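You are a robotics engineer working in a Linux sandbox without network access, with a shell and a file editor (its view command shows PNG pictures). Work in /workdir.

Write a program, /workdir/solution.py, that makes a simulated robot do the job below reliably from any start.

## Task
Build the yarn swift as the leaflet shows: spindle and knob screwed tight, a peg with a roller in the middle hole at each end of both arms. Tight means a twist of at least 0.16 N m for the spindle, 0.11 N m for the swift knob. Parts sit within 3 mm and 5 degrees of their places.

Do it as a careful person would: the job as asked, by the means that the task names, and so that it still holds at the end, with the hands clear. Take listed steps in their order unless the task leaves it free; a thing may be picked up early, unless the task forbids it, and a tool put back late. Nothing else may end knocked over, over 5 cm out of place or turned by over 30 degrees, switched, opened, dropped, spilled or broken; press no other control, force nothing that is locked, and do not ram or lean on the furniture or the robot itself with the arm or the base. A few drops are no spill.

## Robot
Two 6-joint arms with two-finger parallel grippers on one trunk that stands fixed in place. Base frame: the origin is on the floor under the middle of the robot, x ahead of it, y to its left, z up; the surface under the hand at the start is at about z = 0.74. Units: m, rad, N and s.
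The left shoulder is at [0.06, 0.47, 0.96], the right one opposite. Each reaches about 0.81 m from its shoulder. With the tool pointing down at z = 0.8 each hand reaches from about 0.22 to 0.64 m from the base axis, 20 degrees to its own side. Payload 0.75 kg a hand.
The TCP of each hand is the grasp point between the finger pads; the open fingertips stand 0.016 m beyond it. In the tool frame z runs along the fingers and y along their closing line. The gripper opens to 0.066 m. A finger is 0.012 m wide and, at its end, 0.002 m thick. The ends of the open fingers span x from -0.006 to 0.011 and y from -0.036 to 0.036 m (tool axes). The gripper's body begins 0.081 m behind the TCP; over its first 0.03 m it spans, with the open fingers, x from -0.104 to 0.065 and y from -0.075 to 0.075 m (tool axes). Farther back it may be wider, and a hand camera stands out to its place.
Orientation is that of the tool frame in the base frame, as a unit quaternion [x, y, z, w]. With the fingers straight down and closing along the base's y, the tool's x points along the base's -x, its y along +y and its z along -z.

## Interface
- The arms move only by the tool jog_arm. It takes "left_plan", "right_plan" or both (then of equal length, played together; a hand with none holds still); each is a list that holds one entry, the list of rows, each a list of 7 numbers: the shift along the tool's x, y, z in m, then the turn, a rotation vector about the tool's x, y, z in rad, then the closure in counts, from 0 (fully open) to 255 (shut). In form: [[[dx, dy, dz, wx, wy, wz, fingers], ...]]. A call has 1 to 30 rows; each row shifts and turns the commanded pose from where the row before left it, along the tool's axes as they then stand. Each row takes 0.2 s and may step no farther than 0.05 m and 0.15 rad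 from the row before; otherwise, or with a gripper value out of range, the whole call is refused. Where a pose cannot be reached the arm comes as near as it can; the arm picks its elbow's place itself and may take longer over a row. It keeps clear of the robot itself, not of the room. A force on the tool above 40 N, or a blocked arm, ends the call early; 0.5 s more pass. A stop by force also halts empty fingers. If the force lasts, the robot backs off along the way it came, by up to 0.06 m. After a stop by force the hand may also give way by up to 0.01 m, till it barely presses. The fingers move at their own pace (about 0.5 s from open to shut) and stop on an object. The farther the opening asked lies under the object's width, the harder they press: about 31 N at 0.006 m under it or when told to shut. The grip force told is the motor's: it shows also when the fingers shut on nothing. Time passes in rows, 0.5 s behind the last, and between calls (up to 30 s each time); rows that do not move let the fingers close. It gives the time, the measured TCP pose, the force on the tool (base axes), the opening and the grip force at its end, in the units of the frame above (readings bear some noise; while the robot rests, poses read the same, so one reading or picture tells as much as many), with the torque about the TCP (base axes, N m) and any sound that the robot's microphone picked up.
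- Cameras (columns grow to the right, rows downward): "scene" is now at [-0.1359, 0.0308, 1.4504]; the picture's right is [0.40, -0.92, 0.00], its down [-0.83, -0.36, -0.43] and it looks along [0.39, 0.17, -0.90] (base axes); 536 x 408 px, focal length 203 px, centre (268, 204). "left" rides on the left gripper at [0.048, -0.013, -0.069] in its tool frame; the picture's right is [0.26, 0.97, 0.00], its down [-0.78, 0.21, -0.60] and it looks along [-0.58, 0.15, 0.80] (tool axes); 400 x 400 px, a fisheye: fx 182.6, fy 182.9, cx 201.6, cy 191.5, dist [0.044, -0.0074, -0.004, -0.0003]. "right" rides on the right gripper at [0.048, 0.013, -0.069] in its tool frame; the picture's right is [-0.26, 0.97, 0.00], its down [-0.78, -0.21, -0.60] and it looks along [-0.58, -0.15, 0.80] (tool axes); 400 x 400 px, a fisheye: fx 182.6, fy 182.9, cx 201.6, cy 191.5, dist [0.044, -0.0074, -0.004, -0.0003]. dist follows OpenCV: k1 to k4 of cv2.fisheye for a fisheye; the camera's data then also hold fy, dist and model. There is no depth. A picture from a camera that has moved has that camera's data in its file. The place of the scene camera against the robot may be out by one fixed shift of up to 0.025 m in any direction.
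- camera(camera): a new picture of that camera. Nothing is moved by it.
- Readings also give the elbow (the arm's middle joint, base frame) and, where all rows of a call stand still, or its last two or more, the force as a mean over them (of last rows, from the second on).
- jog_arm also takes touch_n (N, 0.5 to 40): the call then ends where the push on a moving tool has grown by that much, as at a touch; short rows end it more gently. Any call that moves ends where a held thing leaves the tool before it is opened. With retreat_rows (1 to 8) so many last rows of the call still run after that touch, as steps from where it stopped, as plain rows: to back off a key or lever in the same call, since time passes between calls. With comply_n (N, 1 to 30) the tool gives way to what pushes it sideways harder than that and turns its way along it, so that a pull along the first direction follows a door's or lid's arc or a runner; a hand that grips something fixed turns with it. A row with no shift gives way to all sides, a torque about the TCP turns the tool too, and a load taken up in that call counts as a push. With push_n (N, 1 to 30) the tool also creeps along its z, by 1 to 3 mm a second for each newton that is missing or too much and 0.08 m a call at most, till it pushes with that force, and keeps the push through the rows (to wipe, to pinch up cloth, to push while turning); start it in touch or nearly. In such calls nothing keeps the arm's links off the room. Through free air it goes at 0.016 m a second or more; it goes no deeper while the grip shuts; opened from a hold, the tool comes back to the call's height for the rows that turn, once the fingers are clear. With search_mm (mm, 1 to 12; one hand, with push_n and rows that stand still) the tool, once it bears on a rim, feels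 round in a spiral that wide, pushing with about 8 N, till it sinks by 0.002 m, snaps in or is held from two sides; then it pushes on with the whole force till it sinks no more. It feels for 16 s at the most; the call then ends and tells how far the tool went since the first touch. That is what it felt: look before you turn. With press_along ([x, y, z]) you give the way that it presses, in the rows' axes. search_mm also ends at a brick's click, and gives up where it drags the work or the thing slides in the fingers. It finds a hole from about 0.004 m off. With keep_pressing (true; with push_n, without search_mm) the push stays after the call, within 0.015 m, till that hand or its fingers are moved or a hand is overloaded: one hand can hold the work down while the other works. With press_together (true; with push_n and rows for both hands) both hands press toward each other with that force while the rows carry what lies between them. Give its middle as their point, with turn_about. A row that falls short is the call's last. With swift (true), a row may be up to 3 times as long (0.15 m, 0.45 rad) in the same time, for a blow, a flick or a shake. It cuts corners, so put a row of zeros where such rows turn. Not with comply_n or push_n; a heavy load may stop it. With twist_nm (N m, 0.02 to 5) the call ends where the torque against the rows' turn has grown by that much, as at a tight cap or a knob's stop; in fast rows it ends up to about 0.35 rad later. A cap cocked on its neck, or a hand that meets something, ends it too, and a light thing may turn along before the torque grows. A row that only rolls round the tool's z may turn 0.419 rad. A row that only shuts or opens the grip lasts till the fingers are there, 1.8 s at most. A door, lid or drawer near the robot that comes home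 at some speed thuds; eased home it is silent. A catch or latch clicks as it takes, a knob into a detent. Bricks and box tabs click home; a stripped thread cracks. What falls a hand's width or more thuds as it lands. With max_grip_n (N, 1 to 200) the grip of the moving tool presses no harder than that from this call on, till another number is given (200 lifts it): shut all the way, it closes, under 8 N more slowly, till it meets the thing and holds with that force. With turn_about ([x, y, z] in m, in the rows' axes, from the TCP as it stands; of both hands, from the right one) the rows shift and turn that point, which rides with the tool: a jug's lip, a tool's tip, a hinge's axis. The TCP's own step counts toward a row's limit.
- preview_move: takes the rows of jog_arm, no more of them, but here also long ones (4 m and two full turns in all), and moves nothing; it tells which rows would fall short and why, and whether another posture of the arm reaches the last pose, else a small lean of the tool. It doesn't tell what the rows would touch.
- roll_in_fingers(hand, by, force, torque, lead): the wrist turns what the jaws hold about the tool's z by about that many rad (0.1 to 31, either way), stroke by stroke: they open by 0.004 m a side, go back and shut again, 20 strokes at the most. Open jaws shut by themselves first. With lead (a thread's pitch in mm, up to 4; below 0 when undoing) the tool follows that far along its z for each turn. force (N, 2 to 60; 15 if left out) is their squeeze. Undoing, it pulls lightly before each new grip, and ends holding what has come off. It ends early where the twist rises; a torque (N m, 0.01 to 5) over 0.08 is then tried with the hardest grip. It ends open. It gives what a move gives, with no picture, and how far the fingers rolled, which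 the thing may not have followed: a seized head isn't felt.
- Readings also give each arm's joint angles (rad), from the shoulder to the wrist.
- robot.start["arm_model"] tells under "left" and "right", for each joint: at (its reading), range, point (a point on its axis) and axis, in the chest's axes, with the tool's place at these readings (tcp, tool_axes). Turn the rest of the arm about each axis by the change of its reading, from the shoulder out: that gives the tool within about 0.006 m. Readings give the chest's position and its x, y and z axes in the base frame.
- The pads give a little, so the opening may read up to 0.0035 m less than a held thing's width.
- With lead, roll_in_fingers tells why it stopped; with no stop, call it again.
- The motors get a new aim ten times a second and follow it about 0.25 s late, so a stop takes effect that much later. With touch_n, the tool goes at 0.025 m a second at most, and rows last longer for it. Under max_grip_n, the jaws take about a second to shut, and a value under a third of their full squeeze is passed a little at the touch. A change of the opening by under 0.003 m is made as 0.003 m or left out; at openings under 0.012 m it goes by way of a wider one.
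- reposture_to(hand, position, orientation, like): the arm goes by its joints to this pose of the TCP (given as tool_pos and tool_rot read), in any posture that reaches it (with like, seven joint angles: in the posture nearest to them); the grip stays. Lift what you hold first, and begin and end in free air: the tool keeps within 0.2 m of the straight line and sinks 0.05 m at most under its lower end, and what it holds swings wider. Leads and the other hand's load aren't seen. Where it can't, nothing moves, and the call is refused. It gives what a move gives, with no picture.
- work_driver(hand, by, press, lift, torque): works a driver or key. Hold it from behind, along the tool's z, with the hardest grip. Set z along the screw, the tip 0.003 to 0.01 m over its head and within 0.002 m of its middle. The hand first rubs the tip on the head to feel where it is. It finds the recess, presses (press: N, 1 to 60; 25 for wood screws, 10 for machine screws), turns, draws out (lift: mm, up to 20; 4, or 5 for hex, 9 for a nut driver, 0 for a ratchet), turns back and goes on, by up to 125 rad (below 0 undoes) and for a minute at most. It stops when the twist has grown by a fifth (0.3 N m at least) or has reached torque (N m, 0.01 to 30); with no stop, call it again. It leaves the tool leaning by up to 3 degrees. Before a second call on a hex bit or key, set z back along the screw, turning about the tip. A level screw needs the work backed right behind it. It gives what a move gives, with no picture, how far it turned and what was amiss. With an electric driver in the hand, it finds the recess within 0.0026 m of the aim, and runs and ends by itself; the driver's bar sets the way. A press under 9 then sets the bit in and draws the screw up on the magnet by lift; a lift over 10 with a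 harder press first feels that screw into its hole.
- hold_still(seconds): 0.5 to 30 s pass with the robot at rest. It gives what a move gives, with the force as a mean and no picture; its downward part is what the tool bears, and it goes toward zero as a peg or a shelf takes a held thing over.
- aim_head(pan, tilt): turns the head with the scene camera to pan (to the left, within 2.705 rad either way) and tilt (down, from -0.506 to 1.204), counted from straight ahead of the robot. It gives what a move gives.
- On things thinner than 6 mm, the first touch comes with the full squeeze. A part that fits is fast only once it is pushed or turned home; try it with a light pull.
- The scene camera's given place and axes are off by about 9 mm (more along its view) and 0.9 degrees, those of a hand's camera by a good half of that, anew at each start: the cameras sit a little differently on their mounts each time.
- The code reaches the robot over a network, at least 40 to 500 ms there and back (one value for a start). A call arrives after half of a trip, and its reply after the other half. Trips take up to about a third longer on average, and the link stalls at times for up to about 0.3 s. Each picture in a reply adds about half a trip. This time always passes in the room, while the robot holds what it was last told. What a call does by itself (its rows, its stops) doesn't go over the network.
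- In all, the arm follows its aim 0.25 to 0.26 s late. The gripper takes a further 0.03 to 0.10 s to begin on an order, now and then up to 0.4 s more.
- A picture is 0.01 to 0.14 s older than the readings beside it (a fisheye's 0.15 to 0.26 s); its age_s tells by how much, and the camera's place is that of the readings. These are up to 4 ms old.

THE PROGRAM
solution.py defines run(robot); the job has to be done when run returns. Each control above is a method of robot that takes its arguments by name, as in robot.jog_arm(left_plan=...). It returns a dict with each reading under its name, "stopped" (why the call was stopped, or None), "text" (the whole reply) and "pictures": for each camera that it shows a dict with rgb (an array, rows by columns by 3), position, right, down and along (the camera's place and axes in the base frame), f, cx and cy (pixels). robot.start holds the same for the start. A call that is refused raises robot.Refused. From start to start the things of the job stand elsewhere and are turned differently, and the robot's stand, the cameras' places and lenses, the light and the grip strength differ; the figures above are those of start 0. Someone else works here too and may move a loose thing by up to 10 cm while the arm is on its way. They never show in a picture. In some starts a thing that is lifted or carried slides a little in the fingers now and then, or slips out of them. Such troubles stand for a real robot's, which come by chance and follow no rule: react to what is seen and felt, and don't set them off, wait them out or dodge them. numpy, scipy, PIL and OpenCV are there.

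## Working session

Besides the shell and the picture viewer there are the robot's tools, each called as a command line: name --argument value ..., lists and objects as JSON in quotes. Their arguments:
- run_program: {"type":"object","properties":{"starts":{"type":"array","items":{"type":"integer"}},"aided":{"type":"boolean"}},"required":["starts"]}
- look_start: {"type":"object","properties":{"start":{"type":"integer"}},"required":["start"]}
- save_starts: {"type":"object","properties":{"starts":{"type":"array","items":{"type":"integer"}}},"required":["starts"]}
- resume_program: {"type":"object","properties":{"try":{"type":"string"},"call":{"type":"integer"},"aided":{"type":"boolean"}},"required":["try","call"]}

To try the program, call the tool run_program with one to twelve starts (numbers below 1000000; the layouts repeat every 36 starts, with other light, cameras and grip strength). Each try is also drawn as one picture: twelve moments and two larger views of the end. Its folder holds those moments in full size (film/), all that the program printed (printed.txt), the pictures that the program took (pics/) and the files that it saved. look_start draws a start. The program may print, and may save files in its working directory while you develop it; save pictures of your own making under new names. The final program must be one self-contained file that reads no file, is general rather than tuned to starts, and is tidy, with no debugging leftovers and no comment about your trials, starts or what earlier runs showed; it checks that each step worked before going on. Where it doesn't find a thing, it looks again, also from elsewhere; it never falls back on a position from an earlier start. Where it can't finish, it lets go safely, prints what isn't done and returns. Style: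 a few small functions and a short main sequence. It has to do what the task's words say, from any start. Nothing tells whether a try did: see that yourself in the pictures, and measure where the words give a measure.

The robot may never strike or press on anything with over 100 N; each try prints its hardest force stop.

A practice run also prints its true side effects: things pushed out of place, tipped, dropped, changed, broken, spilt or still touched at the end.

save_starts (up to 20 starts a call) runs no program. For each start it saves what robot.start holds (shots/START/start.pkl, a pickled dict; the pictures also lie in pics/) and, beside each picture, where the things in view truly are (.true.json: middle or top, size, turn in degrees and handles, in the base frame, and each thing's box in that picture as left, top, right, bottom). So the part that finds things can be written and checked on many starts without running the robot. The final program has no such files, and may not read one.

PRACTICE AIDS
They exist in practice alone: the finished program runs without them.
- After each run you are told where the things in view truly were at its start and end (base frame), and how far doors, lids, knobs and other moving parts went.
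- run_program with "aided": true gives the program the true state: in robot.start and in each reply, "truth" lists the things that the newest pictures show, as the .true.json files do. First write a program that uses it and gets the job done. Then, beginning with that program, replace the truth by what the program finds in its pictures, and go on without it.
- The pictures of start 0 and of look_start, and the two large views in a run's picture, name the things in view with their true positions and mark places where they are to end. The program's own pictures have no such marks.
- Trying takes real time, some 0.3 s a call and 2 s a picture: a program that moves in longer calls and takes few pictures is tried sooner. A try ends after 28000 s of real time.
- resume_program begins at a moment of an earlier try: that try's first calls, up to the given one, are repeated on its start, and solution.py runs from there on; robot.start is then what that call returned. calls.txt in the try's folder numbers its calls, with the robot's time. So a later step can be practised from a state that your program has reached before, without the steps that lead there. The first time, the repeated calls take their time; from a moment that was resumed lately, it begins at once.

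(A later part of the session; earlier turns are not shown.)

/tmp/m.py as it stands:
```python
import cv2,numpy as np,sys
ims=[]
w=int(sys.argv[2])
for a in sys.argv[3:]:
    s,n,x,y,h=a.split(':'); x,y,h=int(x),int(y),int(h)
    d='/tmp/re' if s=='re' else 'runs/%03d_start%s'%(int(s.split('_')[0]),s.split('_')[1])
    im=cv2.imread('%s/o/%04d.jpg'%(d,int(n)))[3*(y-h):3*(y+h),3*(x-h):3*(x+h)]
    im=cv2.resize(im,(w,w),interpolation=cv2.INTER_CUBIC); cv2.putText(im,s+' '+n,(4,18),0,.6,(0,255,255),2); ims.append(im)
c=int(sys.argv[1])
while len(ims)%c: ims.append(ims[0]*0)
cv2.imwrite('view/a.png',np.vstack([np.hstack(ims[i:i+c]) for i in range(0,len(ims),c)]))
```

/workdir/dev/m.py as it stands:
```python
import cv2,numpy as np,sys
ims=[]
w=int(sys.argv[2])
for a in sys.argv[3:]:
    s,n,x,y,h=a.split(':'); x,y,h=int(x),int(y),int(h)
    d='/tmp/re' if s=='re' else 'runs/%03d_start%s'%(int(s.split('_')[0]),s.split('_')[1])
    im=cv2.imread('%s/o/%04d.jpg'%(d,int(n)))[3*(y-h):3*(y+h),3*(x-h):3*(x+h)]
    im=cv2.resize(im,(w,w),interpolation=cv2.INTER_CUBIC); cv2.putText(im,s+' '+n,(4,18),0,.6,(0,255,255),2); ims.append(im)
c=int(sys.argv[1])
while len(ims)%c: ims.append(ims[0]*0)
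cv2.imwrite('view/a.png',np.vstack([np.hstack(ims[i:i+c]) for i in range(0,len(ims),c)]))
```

```bash
cd /workdir && wc -l src/*.py && cat dev/final.sh dev/mk.sh && ls runs | tail -8
```

```text
  106 src/a_geometry.py
  134 src/b_parts.py
  203 src/c_vision.py
  185 src/d_filter.py
  200 src/e_arm.py
  194 src/f_plan.py
  153 src/g_find.py
  407 src/h_skills.py
  250 src/i_work.py
  117 src/j_main.py
 1949 total
#!/bin/bash
# final build: sources without dev lines
cd /workdir; cat src/*.py | grep -v '#dev$' > solution.py; python3 -c "import ast;ast.parse(open('solution.py').read())"; grep -nE '\b(say|DEV|note|checkpoint|mm|near_truth)\(' solution.py; wc solution.py
#!/bin/bash
# dev build: sources + harness + given experiment
cd /workdir; (echo "import os; os.environ['OPENBLAS_NUM_THREADS']='1'"; cat src/*.py dev/harness.py "$@") > solution.py; python3 -c "import ast;ast.parse(open('solution.py').read())"
040_start121
040_start137
040_start138
040_start142
041_start121
041_start133
041_start138
041_start141
```

```bash
cd /workdir && cat src/h_skills.py
```

```text
# ---------------------------------------------------------------- looking around

# Places of the hand (x, y and yaw in degrees) from which the cameras see all of the table.
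POSTS = [(.34, .82, 0), (.48, .8, 90), (.5, .58, 90), (.58, .6, 0), (.33, .47, 0), (.48, .4, -90), (.55, .2, 0),
         (.43, .17, -90), (.32, .12, 0), (.32, -.05, 0), (.32, -.28, 0), (.45, -.33, 90), (.55, -.14, 0), (.42, -.12, 90)]
FAR_POSTS = [(.72, .7, -60), (.7, .15, -60), (.72, -.3, 20)]


def facing(arm, point, yaw=0., tilt=0.):
    """A pose with the fingers down, tilted away from the shoulder."""
    away = heading(point - shoulder(arm.side))
    return frame(point) @ turned(Z, away) @ turned(Y, -tilt * DEG) @ turned(Z, yaw * DEG - away) @ DOWN


def park(arm):
    rest = facing(arm, np.array([.38, .12 + .48 * arm.side, .97]))
    if norm(gap(arm.pose, rest)[:3]) > .05:
        travel(arm, rest)


def go(arm, pose):
    """Clears the other hand away and moves this one to a pose in free air."""
    park(arm.other)
    travel(arm, pose)
    arm.regain_aim()


def look_from(world, x, y, yaw, needed=.7):
    """Seeks the missing parts from high over a place, or from as near to it as a hand comes."""
    arm = world.arms[int(y < 0)]
    away = np.array([max(x, .3), y, .96]) - shoulder(arm.side)
    poses = np.array([facing(arm, shoulder(arm.side) + unit(away) * reach, yaw, np.interp(reach, (.52, .72), (0, 45)))
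                      for reach in min(norm(away), .7) - np.arange(0, .2, .02)])
    go(arm, poses[np.argmax(Relief(world).room(apply(poses, np.vstack([HOUSING, TIP])), .03) > .02)])
    arm.grip(WIDE)
    view = arm.picture()
    world.follow(view)
    spot_missing(view, world, needed)
    tell_feet_apart(view, world)
    return view


def find_missing(world):
    """Looks for missing parts where they last were, then all over the table, each round from other places."""
    for needed, shift in ((.7, (-.02, .03, 25)), (.62, (.03, -.04, -25)), (.55, (-.05, 0, 50))):
        last_seen = [(*part.centre[:2], yaw) for yaw in (0, 80) for part in world.known() if part.missing]
        for post in last_seen[:4] + POSTS[::-1] + FAR_POSTS:
            missing = [part.kind for part in world.parts if part.missing]
            if not missing:
                return
            say('MISSING', missing)  #dev
            look_from(world, *np.add(post, shift), needed)
    raise DeadEnd(f"the {missing[0]} is not to be found")


# ---------------------------------------------------------------- handling a part

GRIPPED = spread(.8, .3, .6, .2, .5, .3)  # how far a part may shift as the fingers shut on it
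IN_FINGERS = spread(.25, .03, .25, .05, .25, .05)  # and then between two looks
IN_SEAT = spread(.5, .5, 1.5, 1, 1, 1)
PLAY = {BASE: 1.5 * ON_TABLE, RACK: 2 * ON_TABLE, FOOT: spread(.1, .1, 0, 0, 0, .7),
        PALE: spread(.1, .1, 0, .4, .4, 3), RED: spread(.1, .1, 0, .2, .2, .7)}
ENGAGED = {FOOT: 18, ROLLER: 40}  # mm past its entry from which a part slides home by itself, if not 8
RETRIES = np.array([(0, 0), (1.5, 0), (-1.5, 0), (0, 1.5), (0, -1.5)]) * MM  # shifts across the tool


class Seat:
    """Where a part belongs on another one, or on the table; entry is the height in mm at which they first meet."""

    def __init__(self, parent, local, entry=0.):
        self.parent, self.local, self.entry = parent, local, entry * MM

    pose = Node.pose
    beside = np.eye(4)  # where a part enters, against its final pose

    def over(self, pose, height):
        """A pose drawn back along the seat's axis."""
        return frame(height * (self.pose[:3, 2] if self.parent else Z)) @ pose

    def miss(self, part):
        """The step from the nearest of the part's right poses to its actual one."""
        return min((gap(twin, part.pose) for twin in twins(part, self.pose)), key=norm)

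    def has(self, part):
        miss = self.miss(part)
        near = norm(miss[:3] / (3, 3, 5)) < (1 if self.parent else 5) * MM and norm(miss[3:5]) < 6 * DEG
        return near and part.parent is self.parent and not part.missing

    def receive(self, arm, tool):
        """Lowers the held part until the tool has this pose, feeling around where it catches.

        Tells if it is in, or so far in that it slides home by itself.
        """
        roller, height, stirs = arm.load.kind == ROLLER, height_over(arm, tool), 0
        guided = max(self.entry - ENGAGED.get(arm.load.kind, 8) * MM, 2.5 * MM) if self.parent else np.inf
        while height > 1.2 * MM:
            step = min(9 * MM, height + MM)
            arm.line(self.over(tool, height - step), .003)
            before, height = height, height_over(arm, tool)
            say('sink', 0, height / MM, mm(gap(self.over(tool, height), arm.pose)), arm.force)  #dev
            while before - height < .45 * step:
                if height < guided or stirs == 3:
                    return height < guided
                stirs += 1
                stir(arm, self.over(tool, height + MM), (3 + 2 * stirs if roller else 1.5 + stirs) * MM)
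                before, height = height, height_over(arm, tool)
                say('sink', stirs, height / MM, mm(gap(self.over(tool, height), arm.pose)), arm.force)  #dev
        arm.run(arm.joints_for(np.array([tool] * 3)), 4 if self.parent and not roller else 1)
        return True

    def expect(self, part):
        """Notes where a part should come to rest once it is let go."""
        pose = part.pose @ raised(DOWN, part.high[2]) if part.pose[2, 2] < -.7 else part.pose
        if self.parent:
            upright = turn_onto(pose[:3, 2], self.pose[:3, 2]) @ pose[:3, :3]
            part.put(self.parent, frame(self.pose[:3, 3], upright), IN_SEAT + abs(self.miss(part)[2]) * np.eye(6)[2] / 2)
        elif pose[2, 2] < .7:
            part.put(None, resting(part, part.centre, heading(pose[:3, 2]), True), spread(5, 5, .3, .5, .5, 5), part.centre)
        else:
            part.put(None, resting(part, part.centre, heading(pose[:3, 0])), ON_TABLE)


def height_over(arm, tool):
    return apply(arm.pose, TIP)[2] - apply(tool, TIP)[2]


def stir(arm, tool, radius):
    """Circles and twists about a pose while pushing down lightly."""
    turns = np.arange(1, 25) * np.pi / 4
    steps = np.c_[np.cos(turns), np.sin(turns), np.zeros((24, 3)), 8 * np.sin(turns * .6)]
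    arm.run(arm.joints_for(nudge(tool, steps * radius * np.sin(turns / 6)[:, None])), 4)


def top_of(part):
    return max(apply(member.pose, solid.corners)[:, 2].max() for member in part.family() for solid in member.solids)


def unsettle(part, scale=1.):
    """Allows for the shifts that a touch brings about in all that is joined to this part."""
    for member in part.lineage()[-1].family():
        if member.kind in PLAY:
            member.loosen(scale * PLAY[member.kind])


def sees(arm, part, scale):
    """Looks whether a part is where it is thought to be; a larger shift is believed only if it fits clearly better."""
    world, view, held = arm.world, arm.picture(), part.parent in arm.world.arms
    doubt = IN_FINGERS if held else IN_SEAT * (not part.built_in) if part.parent or part.pose[2, 2] < .7 else ON_TABLE
    witnesses = [other for other in part.lineage() if other is part or other.kind == RACK]
    before, fits = world.memory(), []
    for more, belief in zip((0, 8, 25) if held else (0, 4, 10), (1, .72, .65)):
        world.recall(before)
        part.loosen((scale + more) * doubt, TIP if held else None)
        if more and isinstance(part.parent, Part):
            unsettle(part, more / 4)
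        found = max([other.found for other in world.follow(view) if other in witnesses], default=0)
        fits.append((found * belief, world.memory()))
        if found > (.65 if held else .5):
            break
    merit, memory = max(fits, key=lambda fit: fit[0])
    if merit != fits[0][0] or merit < .35: say('NOT SEEN' if merit < .35 else 'SHIFTED', part.kind, part.shown, [round(float(f[0]), 2) for f in fits])  #dev
    world.recall(memory if merit > .35 else fits[0][1])
    return merit > .35


def lose(part):
    """Gives a part up for lost, and with it the block that it stood in."""
    root = part.lineage()[-1]
    for member in root.family() if root.kind == RACK else [part]:
        member.missing = root.parent is None
    part.mishaps += 1
    raise Trouble(f"the {part.kind} is not where it was thought to be")


def see(arm, part, scale):
    if not sees(arm, part, scale):
        lose(part)


def see_from_both_sides(arm, part):
    above = arm.pose
    for side in (1, -1):
        arm.line(above @ frame((.01, side * .045, 0)))
        sees(arm, part, 0)
    arm.line(above)


def watch(arm, part):
    """Looks from the side at what the other hand holds, whose own camera hardly sees it tip in the fingers."""
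    world, holder = arm.world, arm.other.pose
    corners = apply(holder, np.vstack([HOUSING, TIP])) / MM + 30 * np.array([X, Y, -X, -Y])[:, None]
    hand = Body([Solid(np.vstack(corners), "finger", step=999)], np.eye(4))
    posts, cost = [], []
    for distance, swing, tilt in itertools.product((.18, .21, .24, .28), (0, -.35, .35, -.7, .7), (20, 35, 50)):
        sight = rot((heading(part.centre - shoulder(arm.side)) + swing) * Z) @ X
        posts.append(facing(arm, part.centre - distance * sight + .11 * Z, heading(sight) / DEG, tilt))
        cost.append(10 * distance - 3 * abs(sight @ holder[:3, 1]))
    cost = np.array(cost) + strain(arm, np.array(posts), WIDE, Relief(world, more=[hand]))
    for best in np.argsort(cost)[:8]:
        if cost[best] < 4 and not arm.load and len(way := way_to(arm, posts[best], [hand])):
            arm.grip(WIDE)
            arm.run(way)
            before = world.memory()
            if not sees(arm, part, 12):
                world.recall(before)
            say('WATCHED', cost[best], [int(x) for x in np.unravel_index(best, (4, 5, 3))], part.shown, part.found, mm(gap(before[1][world.nodes.index(part)]['local'], part.local)))  #dev
            return arm.run(way[::-1])


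def reach_for(arm, part, grasp):
    """Brings the open fingers down around a part."""
    over = min(top_of(part) - apply(part.pose @ grasp, TIP)[2], .035) + .012
    arm.grip(HOLDS[part.kind][3] + 16 * MM)
    go(arm, raised(part.pose @ grasp, over + .04))
    see(arm, part, 0)
    for trust in (1, .5):
        arm.approach(raised(part.pose @ grasp, over), trust)
    see(arm, part, .3)
    part.handled = True
    for height in (.009, .004, 0):
        arm.line(raised(part.pose @ grasp, height), .005, .5 if height else 0)
        miss = apply(arm.pose, TIP) - apply(part.pose @ grasp, TIP)
        say('at grasp', miss / MM)  #dev
        if miss[2] > height + 5 * MM:
            part.mishaps += 1
            raise Trouble(f"the fingers have met something beside the {part.kind}")


def squared(part, tool):
    """The pose of a part once the shutting pads have centred it and turned its long axis their way."""
    along, height = HOLDS[part.kind][:2]
    across, axis = tool[:3, 1], part.pose[:3, 0 if along else 2]
    held = min(apply(part.pose, np.array([(along, 0, height), (-along, 0, height)])), key=lambda point: norm(point - tool[:3, 3]))
    turn = turn_onto(axis, unit(axis - axis @ across * across))
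    return frame(held - (held - tool[:3, 3]) @ across * across, turn) @ frame(-held) @ part.pose


def take(arm, part, grasp):
    """Grips a part and lifts it clear."""
    reach_for(arm, part, grasp)
    arm.grip(0)
    say('GRIP', part.kind, arm.opening / MM)  #dev
    unsettle(part)
    if abs(arm.opening + 1.5 * MM - HOLDS[part.kind][3]) > 4 * MM:
        lose(part)
    part.put(arm, squared(part, arm.pose), GRIPPED, TIP)
    arm.line(raised(arm.pose, .035), .005)
    sees(arm, part, 0)


def line_up(arm, part, seat, twin, shift):
    """Holds the part just over its seat; gives the tool's pose with the part in place."""
    for attempt in range(7):
        if seat.parent and attempt > 1:
            unsettle(seat.parent, .25)
        (see if seat.parent else sees)(arm, part, 1)
        if seat.parent and seat.parent.lineage()[-1].missing:
            raise Trouble("the swift is not where it was")
        tool = seat.pose @ twin @ inv(part.local)
        aside = shift @ [np.cross(tool[:3, 1], -Z), tool[:3, 1]]
        tool, miss = frame(aside) @ tool, apply(inv(seat.pose), (part.pose @ inv(twin))[:3, 3] - aside)
        say('LINE UP', miss / MM, gap(seat.pose, part.pose @ inv(twin))[3:] / DEG)  #dev
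        if attempt > 1 and norm(miss[:2]) < (.5 + .12 * attempt) * MM or attempt and not seat.parent:
            break
        arm.approach(seat.over(tool, seat.entry + (.004 if attempt else .012)), 1 / min(attempt + 1, 3))
    return tool


def let_go(arm, part, seat):
    """Opens the fingers, draws the hand up and sees where the part has come to rest."""
    arm.line(arm.pose)
    seat.expect(part)
    unsettle(part)
    arm.grip(arm.opening + 14 * MM)
    arm.line(raised(arm.pose, .055), .01)
    see(arm, part, 0)


def placings(part, seat, relief):
    """The strain of putting a held part on its seat, for each twin pose."""
    tools = twins(part, seat.pose) @ inv(part.local)
    return strain(part.parent, raised(tools, 0 if seat.parent else .005), part.parent.opening + 12 * MM, relief)


def put_down(arm, part, seat):
    """Takes the held part to its seat and lowers it, each time a little elsewhere until it goes in."""
    cost = placings(part, seat, Relief(arm.world, but=part.family()))
    if cost.min() >= NEVER:
        raise Trouble(f"the {part.kind} cannot be put in place as it is held")
    twin = seat.beside @ inv(seat.pose) @ twins(part, seat.pose)[cost.argmin()]
    go(arm, seat.over(seat.pose @ twin @ inv(part.local), seat.entry + .035))
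    for shift in RETRIES:
        if seat.parent and part.kind in (SPINDLE, PEG, ROLLER):
            sees(arm, part, 1)
            watch(arm.other, part)
        if seat.parent and part.kind == ROLLER:  # from straight above, it hides its peg
            seat.parent.loosen(spread(0, 0, 0, .7, .7, 0))
            see_from_both_sides(arm, seat.parent)
        if seat.receive(arm, line_up(arm, part, seat, twin, shift)):
            let_go(arm, part, seat)
            say('PLACED', part.kind, mm(seat.miss(part)))  #dev
            return
        say('RETRY', part.kind)  #dev
        arm.line(seat.over(arm.pose, seat.entry + .025 - seat.miss(part)[2]), .005)
        part.loosen(GRIPPED * (1, 1, 1, 1, 6, 1), TIP)
        unsettle(seat.parent)
    raise Trouble(f"the {part.kind} does not go in")


def easiest(seats, cost):
    if not seats:
        raise DeadEnd("there is no room on the table")
    return min(seats, key=cost)


def set_aside(arm):
    """Puts what a hand holds on the table or back into the peg block, wherever that is easiest."""
    world, part, rack = arm.world, arm.load, arm.world.all(RACK)[0]
    relief = Relief(world, but=part.family())
    seats = [Seat(None, place) for place in stopovers(part, relief)]
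    if part.kind in (PEG, SPINDLE):
        seats += [Seat(rack, hole, 18) for hole in free_holes(rack, world.known())]
    put_down(arm, part, easiest(seats, lambda seat: placings(part, seat, relief).min()))


def back_off(world):
    """After a mishap, lifts the hands clear and gives up for lost what they no longer hold."""
    for arm in world.arms:
        if arm.load:
            arm.take_in(arm.robot.hold_still(seconds=1))
        if (part := arm.load) and arm.opening < EMPTY:
            part.put(None, resting(part, part.centre, heading(part.pose[:3, 0])), ON_TABLE)
            part.missing = True
        if not arm.load and arm.closure == 255:
            arm.grip(arm.opening + 12 * MM)
        if arm.pose[2, 3] < .94:
            arm.run(arm.joints_for(raised(arm.pose, [.01, .02, .03, .04])).clip(LOWEST + .15, HIGHEST))
        arm.regain_aim()
    unsettle(world.all(BASE)[0])


def persist(world, attempt, times=8):
    """Repeats an attempt until it tells that its work is done, backing off after each mishap."""
    trouble = None
    for _ in range(times):
        try:
            if trouble:
                back_off(world)
            trouble = None
            if attempt():
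                return
        except Trouble as mishap:
            trouble = mishap
            say('TROUBLE', trouble)  #dev
    raise DeadEnd(trouble or "it does not come out right")


def make_way(part, goal, waiting):
    """Moves aside as little as it takes for a hand to get at a part, but none of those that are waiting for that."""
    world, waiting = part.world, [*waiting, *part.lineage()]
    block = [member for other in world.known(but=waiting) if other.kind == RACK for member in other.family()]
    small = [other for other in world.known(but=waiting) if other.parent is None and other.kind not in OBLONG]
    for others in (small, block, small + block):
        cost, arm, grasp, _ = route(part, goal, without=others)
        if cost < NEVER:
            break
    else:
        raise DeadEnd(f"no hand can get the {part.kind} to its place")
    points = apply(part.pose @ grasp, np.vstack([HOUSING, finger_points(WIDE)]))
    hand = Body([Solid(points[points[:, 2] < TABLE + .11] / MM, "finger", step=999)], np.eye(4))
    for other in others:
        if other.parent is None and Relief(world, but=world.known(but=other.family())).room(points, .01) < 4 * MM:
            relief = Relief(world, but=other.family(), more=[hand])
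            first = holds(other, other.pose, Relief(world, but=other.family())).min(2)
            say('MAKE WAY', other.kind)  #dev
            seats = [Seat(None, place) for place in stopovers(other, relief)]
            bring(other, easiest(seats, lambda seat: (first + holds(other, seat.pose, relief).min(2)).min()), waiting)


def bring(part, seat, waiting=()):
    """Gets a part to its seat, from wherever it is, and the peg block back if that had to make way."""
    world, part.seat, goals = part.world, seat, []
    block, homes = world.all(RACK)[0], []

    def attempt():
        if part.parent not in world.arms:
            find_missing(world)
            if seat.has(part):
                return True
            cost, arm, grasp, stop = route(part, seat.pose)
            if cost >= NEVER:
                homes.append(Seat(None, block.pose))
                return make_way(part, seat.pose, waiting)
            goals[:] = [seat if stop is None else Seat(None, stop)] * 3
            take(arm, part, grasp)
        if goals:
            put_down(part.parent, part, goals.pop())
        else:
            set_aside(part.parent)
        return seat.has(part)

    persist(world, attempt, 12)
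    if homes and part is not block:
        bring(block, homes[0])
    checkpoint(world, 'done ' + part.kind)  #dev
```

```bash
cd /workdir && cat src/i_work.py src/j_main.py
```

```text
# ---------------------------------------------------------------- screwing, pressing and turning

SWING = 2.6  # rad that the wrist turns to either side


def stroke(arm, part, level, push, idle, goal, step):
    """Grips a screw part anew and turns it clockwise until the twist beyond the idle one reaches the goal.

    Gives the highest such twist that was felt steadily, and adds the readings of free running to idle.
    """
    def tools(angles):
        point = np.r_[part.pose[:2, 3], part.parent.pose[2, 3] + level]
        return frame(point) @ turned(Z, heading(point - shoulder(arm.side)) + angles) @ DOWN @ frame(-TIP)

    if norm(apply(arm.pose, TIP) - apply(tools(0), TIP)) > .01:
        go(arm, raised(tools(SWING), .1))
        arm.grip(HOLDS[part.kind][3] + 16 * MM)
        see(arm, part, 0)
    else:
        arm.run(arm.joints_for(raised(tools(np.arange(SWING, arm.joints[5] - .14, -.14)[::-1]), .003)))
    arm.approach(raised(tools(SWING), .02), .5)
    see(arm, part, .3)
    arm.approach(tools(SWING), .5)
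    arm.grip(0)
    angle, best, heavy = SWING, 0., 0.
    while angle > step - SWING and best < goal and heavy < 1.2:
        arm.run(arm.joints_for(tools(angle - step * np.array([1, 2, 3]) / 3)), push)
        angle, twist = angle - step, arm.twist - np.median(idle)
        if twist > .07:
            twist = arm.steady_twist() - np.median(idle)
        if twist > .06:
            best, heavy, step = max(best, twist), heavy + step, .1
            say('twist', angle, twist, arm.force, (apply(arm.pose, TIP)[2] - TABLE) / MM)  #dev
        elif not heavy:
            idle.append(arm.twist)
    say('STROKE', part.kind, part.local[2, 3] / MM, 'turned', SWING - angle, 'idle', np.median(idle), 'best', best, arm.force, (apply(arm.pose, TIP)[2] - TABLE) / MM, arm.opening / MM)  #dev
    arm.line(arm.pose)
    arm.grip(HOLDS[part.kind][3] + 16 * MM)
    unsettle(part)
    return best


def screw_tight(arm, part, home, level, push, needed):
    """Screws a part down to its home height until two strokes have felt more than the needed twist."""
    idle, twists = [.04], []

    def attempt():
        goal, left = needed + max(.065 - .01 * len(twists), .01), part.local[2, 3] - home * MM
        twists.append(stroke(arm, part, level * MM, push, idle, goal, .1 if twists else .25 if left < 2 * MM else .42))
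        if twists[-1] < .1:
            twists.clear()
            part.local = raised(part.local, -np.clip(left, 0, .8 * MM))
        return sum(twist > goal for twist in twists) > 1 and part.local[2, 3] < (home + 2) * MM

    persist(arm.world, attempt, 20)
    arm.line(raised(arm.pose, top_of(part) + .02 - apply(arm.pose, TIP)[2]), .01)
    part.build_in(home * MM)
    see(arm, part, .3)
    checkpoint(arm.world, 'tight ' + part.kind)  #dev


class Notch(Seat):
    """The foot's close seat in the base, which is too light to be felt for.

    The foot straddles the base beside the notch, dips one edge in, pushes the far wall along a little and is levelled.
    """

    beside = frame(-7 * MM * Y)

    def receive(self, arm, tool):
        arm.line(raised(tool, .014), .003)
        say('astride', mm(gap(tool, arm.pose)), arm.force)  #dev
        if height_over(arm, tool) > .017:
            return False
        keys, edge = [(0, 14, 0), (0, 5.5, 18), (10, 5.5, 15), (15, 5, 0)], np.array([0, 14, 10]) * MM
        stages = np.vstack([np.linspace(*pair, 9)[1:] for pair in zip(keys, keys[1:])])
        steps = [frame(edge + (shift * Y + height * Z) * MM) @ turned(X, -roll * DEG) for shift, height, roll in stages]
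        tools = self.pose @ steps @ frame(-edge) @ inv(self.pose) @ tool
        arm.run(arm.joints_for(tools))
        say('levelled', mm(gap(tools[-1], arm.pose)), arm.force)  #dev
        self.parent.local = frame(self.miss(arm.load)[:3] * (1, 1, 0)) @ self.parent.local
        return super().receive(arm, raised(tools[-1], -.005))


class Hole(Seat):
    """A peg's tight hole in one of the swift's arms, which dips under a push."""

    def __init__(self, bar, x):
        super().__init__(bar, at(4, 0, x), 16)

    def has(self, peg):
        """Whether the peg stands in the hole, deep or not."""
        miss = self.miss(peg)
        return peg.parent is self.parent and not peg.missing and norm(miss[:2]) < 4 * MM and norm(miss[3:5]) < 12 * DEG

    def bear_down(self, arm, tool, most, wiggle, beyond):
        """Pushes harder and harder toward this pose of the tool, going along with the dip; tells if the peg went in."""
        hub, mouth = apply(self.parent.pose, .01 * Z), apply(self.pose, .01 * Z)
        axis, turns = unit(np.cross(Z, mouth - hub)), np.arange(1, 13) * np.pi / 4
        leans = frame(R=rot(np.c_[np.cos(turns), np.sin(turns), 0 * turns] * np.sin(turns / 3)[:, None] * wiggle * DEG))

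        def dipped(degrees, height, lean=np.eye(4)):
            return frame(hub) @ turned(axis, degrees * DEG) @ frame(mouth - hub) @ lean @ frame(-mouth) @ raised(tool, height)

        proud = height_over(arm, tool)
        arm.run(arm.joints_for(dipped(np.linspace(1, 4.5, 6), proud)))
        for push in np.arange(2, most + 1, 1.5):
            dip = 5 + .15 * push
            arm.run(arm.joints_for(dipped(dip, height_over(arm, dipped(dip, 0)), leans)), push)
            proud = height_over(arm, dipped(dip, 0))
            say('press', push, proud / MM, arm.force, near_truth(self.pose[:3, 3]))  #dev
            if proud < -beyond or push > 6 and proud > 14.5 * MM:
                break
        arm.run(arm.joints_for(dipped(np.linspace(dip - 1, .5, 6), proud)))
        return proud < 14.5 * MM

    def receive(self, arm, tool):
        arm.line(raised(tool, 11 * MM), .003)
        return self.bear_down(arm, tool, most=14, wiggle=3, beyond=4 * MM)

    def expect(self, peg):
        peg.put(self.parent, raised(self.pose, MM), spread(.2, .2, 3, 1.5, 1.5, 0))


def press(peg, hole):
    """Pushes a peg, which the grip could not get all the way in, on with the shut fingertips."""
    world, top = peg.world, apply(hole.pose, peg.high * Z)
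    ways = [(arm, facing(arm, top, heading(top - shoulder(arm.side)) / DEG, tilt) @ frame(-TIP - X * min(tilt / 2, 4) * MM))
            for arm in world.arms for tilt in (0, 8, 16, 24, 32, 40)]
    relief = Relief(world, but=[peg])
    arm, tool = min(ways, key=lambda way: strain(way[0], raised(way[1], [.05]), 0, relief) + norm(way[0].pose[:3, 3] - top))

    def over_top(height):
        return frame(apply(peg.pose, peg.high * Z) - top + height * Z) @ tool

    go(arm, over_top(.035))
    arm.grip(WIDE)
    see_from_both_sides(arm, peg)
    say('PRESSED', mm(hole.miss(peg)), near_truth(top))  #dev
    if hole.miss(peg)[2] < 2.2 * MM or not hole.has(peg):
        return hole.has(peg)
    peg.mishaps += 1
    arm.grip(0)
    for trust in (1, .5):
        arm.approach(over_top(.025), trust)
    see(arm, peg, .3)
    arm.approach(over_top(.004), .5)
    arm.line(over_top(-.002), .002)
    hole.bear_down(arm, over_top(-hole.miss(peg)[2]), most=21.5, wiggle=.7, beyond=peg.mishaps * MM)
    arm.line(raised(tool, .045), .006)
    arm.grip(.03)
    hole.expect(peg)
    unsettle(peg)
    see(arm, peg, 0)
    return False


def turn_arms(arm, pale, yaw):
    """Turns the swift's arms, one of them between the open fingers, to this heading on the base."""
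    def attempt():
        angle = wrap(yaw - heading(pale.local[:3, 0]))
        if abs(angle) < 3 * DEG:
            return True
        hub = frame(pale.pose[:3, 3]) @ turned(Z, heading(pale.pose[:3, 0]))
        cages = turned(Z, np.arange(4) * np.pi / 2)[:, None] @ frame((.075, 0, .011)) @ turned(Z, [0, np.pi]) @ DOWN @ frame(-TIP)
        arcs = hub @ turned(Z, angle * np.sin(np.linspace(0, np.pi / 2, int(abs(angle) / .06) + 4))) @ np.vstack(cages)[:, None]
        relief = Relief(arm.world)
        arc = arcs[np.argmin(strain(arm, arcs[:, 0], .045, relief) + strain(arm, raised(arcs, .1), .045, relief).max(1))]
        grasp = inv(pale.pose) @ arc[0]
        bar = pale if abs(grasp[0, 3]) > abs(grasp[1, 3]) else arm.world.all(RED)[0]
        go(arm, raised(arc[0], .05))
        arm.grip(.05)
        see(arm, bar, 0)
        arm.approach(raised(pale.pose @ grasp, .02), 1)
        arm.line(pale.pose @ grasp, .005)
        arm.grip(.031)
        pale.local = pale.local @ turned(Z, angle)
        arm.run(arm.joints_for(arc))
        arm.grip(.05)
        arm.line(raised(arm.pose, .05), .01)
        unsettle(pale)
        see(arm, bar, 0)
        say('TURNED', heading(pale.local[:3, 0]) / DEG)  #dev

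    persist(arm.world, attempt)


# ---------------------------------------------------------------- the place for the swift

def choose_site(base, foot):
    """A pose for the base where the arms can turn, both hands reach one end, and little has to be moved."""
    world = base.world
    small = [part for part in world.parts if part.kind not in OBLONG and part.parent is None]
    spots = lattice((.39, .04, TABLE), (.5, .34, TABLE), .01)
    sites = frame(spots)[:, None] @ turned(Z, np.arange(-200, -20, 7.5) * DEG)
    fixed, everything = Relief(world, but=[base, foot, *small, *world.all(SPINDLE)]), Relief(world, but=[base, *small])
    sweep = np.vstack(apply(turned(Z, np.arange(120) * 3 * DEG), lattice((.06, 0, .06), (.196, 0, .06), .02)))
    cost = 2. * ~everything.bare_under(base, sites, .02)
    for margin, price in ((.008, NEVER), (.016, 1), (.03, .3)):
        cost += price * ((fixed.room(spots[:, None] + sweep, margin) < 0)[:, None] | ~fixed.bare_under(base, sites, margin)
                         | ~fixed.bare_under(foot, sites @ at(0, 90), margin))
    offsets = abs(apply(inv(sites), np.array([part.centre for part in small]))[..., :2])
    cost += .4 * ((offsets.max(-1) < .19) & (offsets.min(-1) < .055)).sum(-1)
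    for point, side, reach in ((.15 * X, -1, .55), (0 * X, 1, .5)):
        cost += 12 * (norm((apply(sites, point[None]) - shoulder(side))[..., 0, :2], axis=-1) - reach).clip(0)
    say('SITE', cost.min(), mm(gap(np.eye(4), np.vstack(sites)[cost.argmin()])))  #dev
    if cost.min() >= NEVER:
        raise DeadEnd("there is no room for the swift")
    return np.vstack(sites)[cost.argmin()]


def built_before(part, site):
    """The pose that a loose part will have in the swift, and the relief once all that comes before it is in place."""
    places = [(BASE, at(0)), (FOOT, at(0, 90)), (SPINDLE, at(7)), (SLEEVE, at(36)), (THRUST, at(56)), (PALE, at(64)),
              (RED, at(64, 90)), (WASHER, at(84)), (KNOB, at(101))]
    places += [(kind, at(z, yaw) @ at(0, 0, 150)) for kind, z in ((PEG, 68), (ROLLER, 84)) for yaw in (90, 180, 270, 0)]
    bodies = [Body(SHAPES[kind], site @ local) for kind, local in places]
    turn = max(number for number, (kind, _) in enumerate(places) if kind == part.kind)
    return bodies[turn].pose, Relief(part.world, but=[part], more=bodies[:turn])


def lay_ready(part, site, in_the_way=False):
    """Moves a part to where it will be easy to fetch, unless it is that already and not in the way."""
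    goal, then = built_before(part, site)
    first, last = holds(part, part.pose, Relief(part.world, but=[part])).min(2), holds(part, goal, then).min(2)
    staying = (holds(part, part.pose, then).min(2) + last).min() + NEVER * in_the_way
    if staying < 3:
        return
    places, best = stopovers(part, then), (staying, None)
    for place in places:
        there = holds(part, place, then).min(2)
        best = min(best, (min((first + there).min(), 5) / 2 + min((there + last).min(), 9 + there.min()), place), key=lambda way: way[0])
    say('ASIDE', part.kind, staying, len(places), best[0])  #dev
    if best[1] is not None:
        bring(part, Seat(None, best[1]))
    elif in_the_way:
        raise DeadEnd(f"there is no room to put the {part.kind} aside")


def clear_site(world, site):
    """Moves aside the parts that lie where the stand will be."""
    for part in world.parts[::-1]:
        if part.kind not in (BASE, PALE, RED, RACK) and part.parent is None:
            ground = CORNER + CELL * np.argwhere(heights_of([part]).T > TABLE + MM)
            x, y = abs((ground - site[:2, 3]) @ site[:2, :2]).T
            covered = (x < .145) & (y < .029) | (part.kind != FOOT) & ((y < .145) & (x < .029) | (np.hypot(x, y) < .075))
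            if covered.any():
                lay_ready(part, site, in_the_way=True)


# ---------------------------------------------------------------- the job

def stack(part, seat):
    bring(part, seat)
    part.build_in(seat.local[2, 3])


def survey(world):
    """find the parts"""
    posts = list(POSTS)

    def attempt():
        while posts:
            map_table(look_from(world, *posts.pop(0)), world)
        find_missing(world)
        return True

    for arm in world.arms:
        arm.regain_aim()
        arm.find_camera()
    persist(world, attempt)
    world.table = world.backdrop < TABLE + MM
    block = world.all(RACK)[0]
    if sum(peg.local[0, 3] for peg in world.all(PEG)) < 0:
        block.turn_round()


def lay_cross(world):
    """lay the cross foot on the base"""
    base, foot = world.all(BASE) + world.all(FOOT)
    site = choose_site(base, foot)
    clear_site(world, site)
    bring(base, Seat(None, site))
    if base.pose[:3, 0] @ site[:3, 0] < 0:
        base.turn_round()
    stack(foot, Notch(base, at(0, 90), 20))


def fit_spindle(world):
    """screw in the spindle"""
    base, spindle = world.all(BASE) + world.all(SPINDLE)
    bring(spindle, Seat(base, at(7), 10))
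    screw_tight(world.arms[0], spindle, home=2, level=25, push=6, needed=.16)


def stack_arms(world):
    """put on the sleeve, the washers and the arms"""
    base, sleeve, thrust, pale, red, washer = (world.all(kind)[0] for kind in (BASE, SLEEVE, THRUST, PALE, RED, WASHER))
    stack(sleeve, Seat(base, at(36), 70))
    stack(thrust, Seat(base, at(56), 50))
    for part in [washer, *world.all(KNOB), *world.all(ROLLER)]:
        lay_ready(part, base.pose)
    stack(pale, Seat(base, at(64), 42))
    if pale.local[0, 0] < 0:
        pale.turn_round()
    stack(red, Seat(pale, at(0, 90), 42))
    stack(washer, Seat(base, at(84), 22))


def fit_knob(world):
    """screw on the knob"""
    base, knob = world.all(BASE) + world.all(KNOB)
    bring(knob, Seat(base, at(101), 5))
    screw_tight(world.arms[0], knob, home=94, level=99, push=3, needed=.11)


def fit_pegs(world):
    """press in the pegs"""
    pale, red = world.all(PALE) + world.all(RED)
    for quarter, peg in enumerate(sorted(world.all(PEG), key=lambda peg: norm(peg.centre - pale.centre))):
        turn_arms(world.arms[0], pale, -quarter * np.pi / 2)
        holes = [Hole(bar, x) for bar in (pale, red) for x in (-150, 150)]
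        hole = max(holes, key=lambda hole: (inv(pale.parent.pose) @ hole.pose)[0, 3])
        persist(world, lambda: bring(peg, hole) or press(peg, hole), 4)


def fit_rollers(world):
    """put the rollers on the pegs"""
    pale, rollers = world.all(PALE)[0], world.all(ROLLER)
    for quarter in (3, 2, 1, 0):
        turn_arms(world.arms[0], pale, -quarter * np.pi / 2)
        peg = max(world.all(PEG), key=lambda peg: (inv(pale.parent.pose) @ peg.pose)[0, 3])
        seat = Seat(peg, at(20 - peg.local[2, 3] / MM), 69)
        roller = min(rollers, key=lambda roller: holds(roller, roller.pose, Relief(world, but=[roller])).min())
        bring(roller, seat)
        rollers.remove(roller)
    turn_arms(world.arms[0], pale, 0)


def stand_clear(world):
    """set down whatever is still held and take the hands away"""
    def attempt():
        for arm in world.arms:
            if arm.load:
                set_aside(arm)
            park(arm)
        return True

    persist(world, attempt, 3)


STEPS = [survey, lay_cross, fit_spindle, stack_arms, fit_knob, fit_pegs, fit_rollers]


def run(robot):
    world, undone = World(), list(STEPS)
    for name in ("left", "right"):
        Arm(world, robot, name)
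    try:
        try:
            while undone:
                undone[0](world)
                del undone[0]
        finally:
            stand_clear(world)
    except (Trouble, DeadEnd, robot.Refused) as reason:
        print(f"Stopped: {reason}. Not done:", "; ".join(step.__doc__ for step in undone or [stand_clear]))
```

```bash
cd /workdir && H=40 dev/l 41 121 58 76; python3 dev/m.py 3 1200 41_121:69 41_133:76 40_137:109
```

```text
[60 142] LINE UP [-0.6 -1.3 34.1] [0.6 0.2 0.5]
[62 145] LINE UP [0.5 -0.7 12.1] [0.3 -0.2 0. ]
[63 147] sink 0 1.957 [-1.4 0.9 -0. 0.5 0.3 -0. ] [-0.3 0. 1.2]
[64 148] sink 0 -0.249 [-0.8 1.5 -0. 0.5 0.3 -0. ] [-2.4 1.7 3.8]
[69 155] TROUBLE the swift base is not where it was thought to be
[70 157] MISSING ['swift base']
[73 164] CHECKPOINT done swift base
[73 164] route cross foot 0.31 stop 0 left pitch 0.0
[76 170] TROUBLE the cross foot is not where it was thought to beTraceback (most recent call last):
  File "/workdir/dev/m.py", line 5, in <module>
    s,n,x,y,h=a.split(':'); x,y,h=int(x),int(y),int(h)
    ^^^^^^^^^
ValueError: not enough values to unpack (expected 5, got 2)
```

```bash
cd /workdir && cat dev/m.py; python3 dev/m.py 3 1500 41_121:69:200:200:200 41_133:76:200:200:200 40_137:109:200:200:200; grep -n "NOT SEEN" runs/041_start121/printed.txt | head
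```

```text
import cv2,numpy as np,sys
ims=[]
w=int(sys.argv[2])
for a in sys.argv[3:]:
    s,n,x,y,h=a.split(':'); x,y,h=int(x),int(y),int(h)
    d='/tmp/re' if s=='re' else 'runs/%03d_start%s'%(int(s.split('_')[0]),s.split('_')[1])
    im=cv2.imread('%s/o/%04d.jpg'%(d,int(n)))[3*(y-h):3*(y+h),3*(x-h):3*(x+h)]
    im=cv2.resize(im,(w,w),interpolation=cv2.INTER_CUBIC); cv2.putText(im,s+' '+n,(4,18),0,.6,(0,255,255),2); ims.append(im)
c=int(sys.argv[1])
while len(ims)%c: ims.append(ims[0]*0)
cv2.imwrite('view/a.png',np.vstack([np.hstack(ims[i:i+c]) for i in range(0,len(ims),c)]))
```

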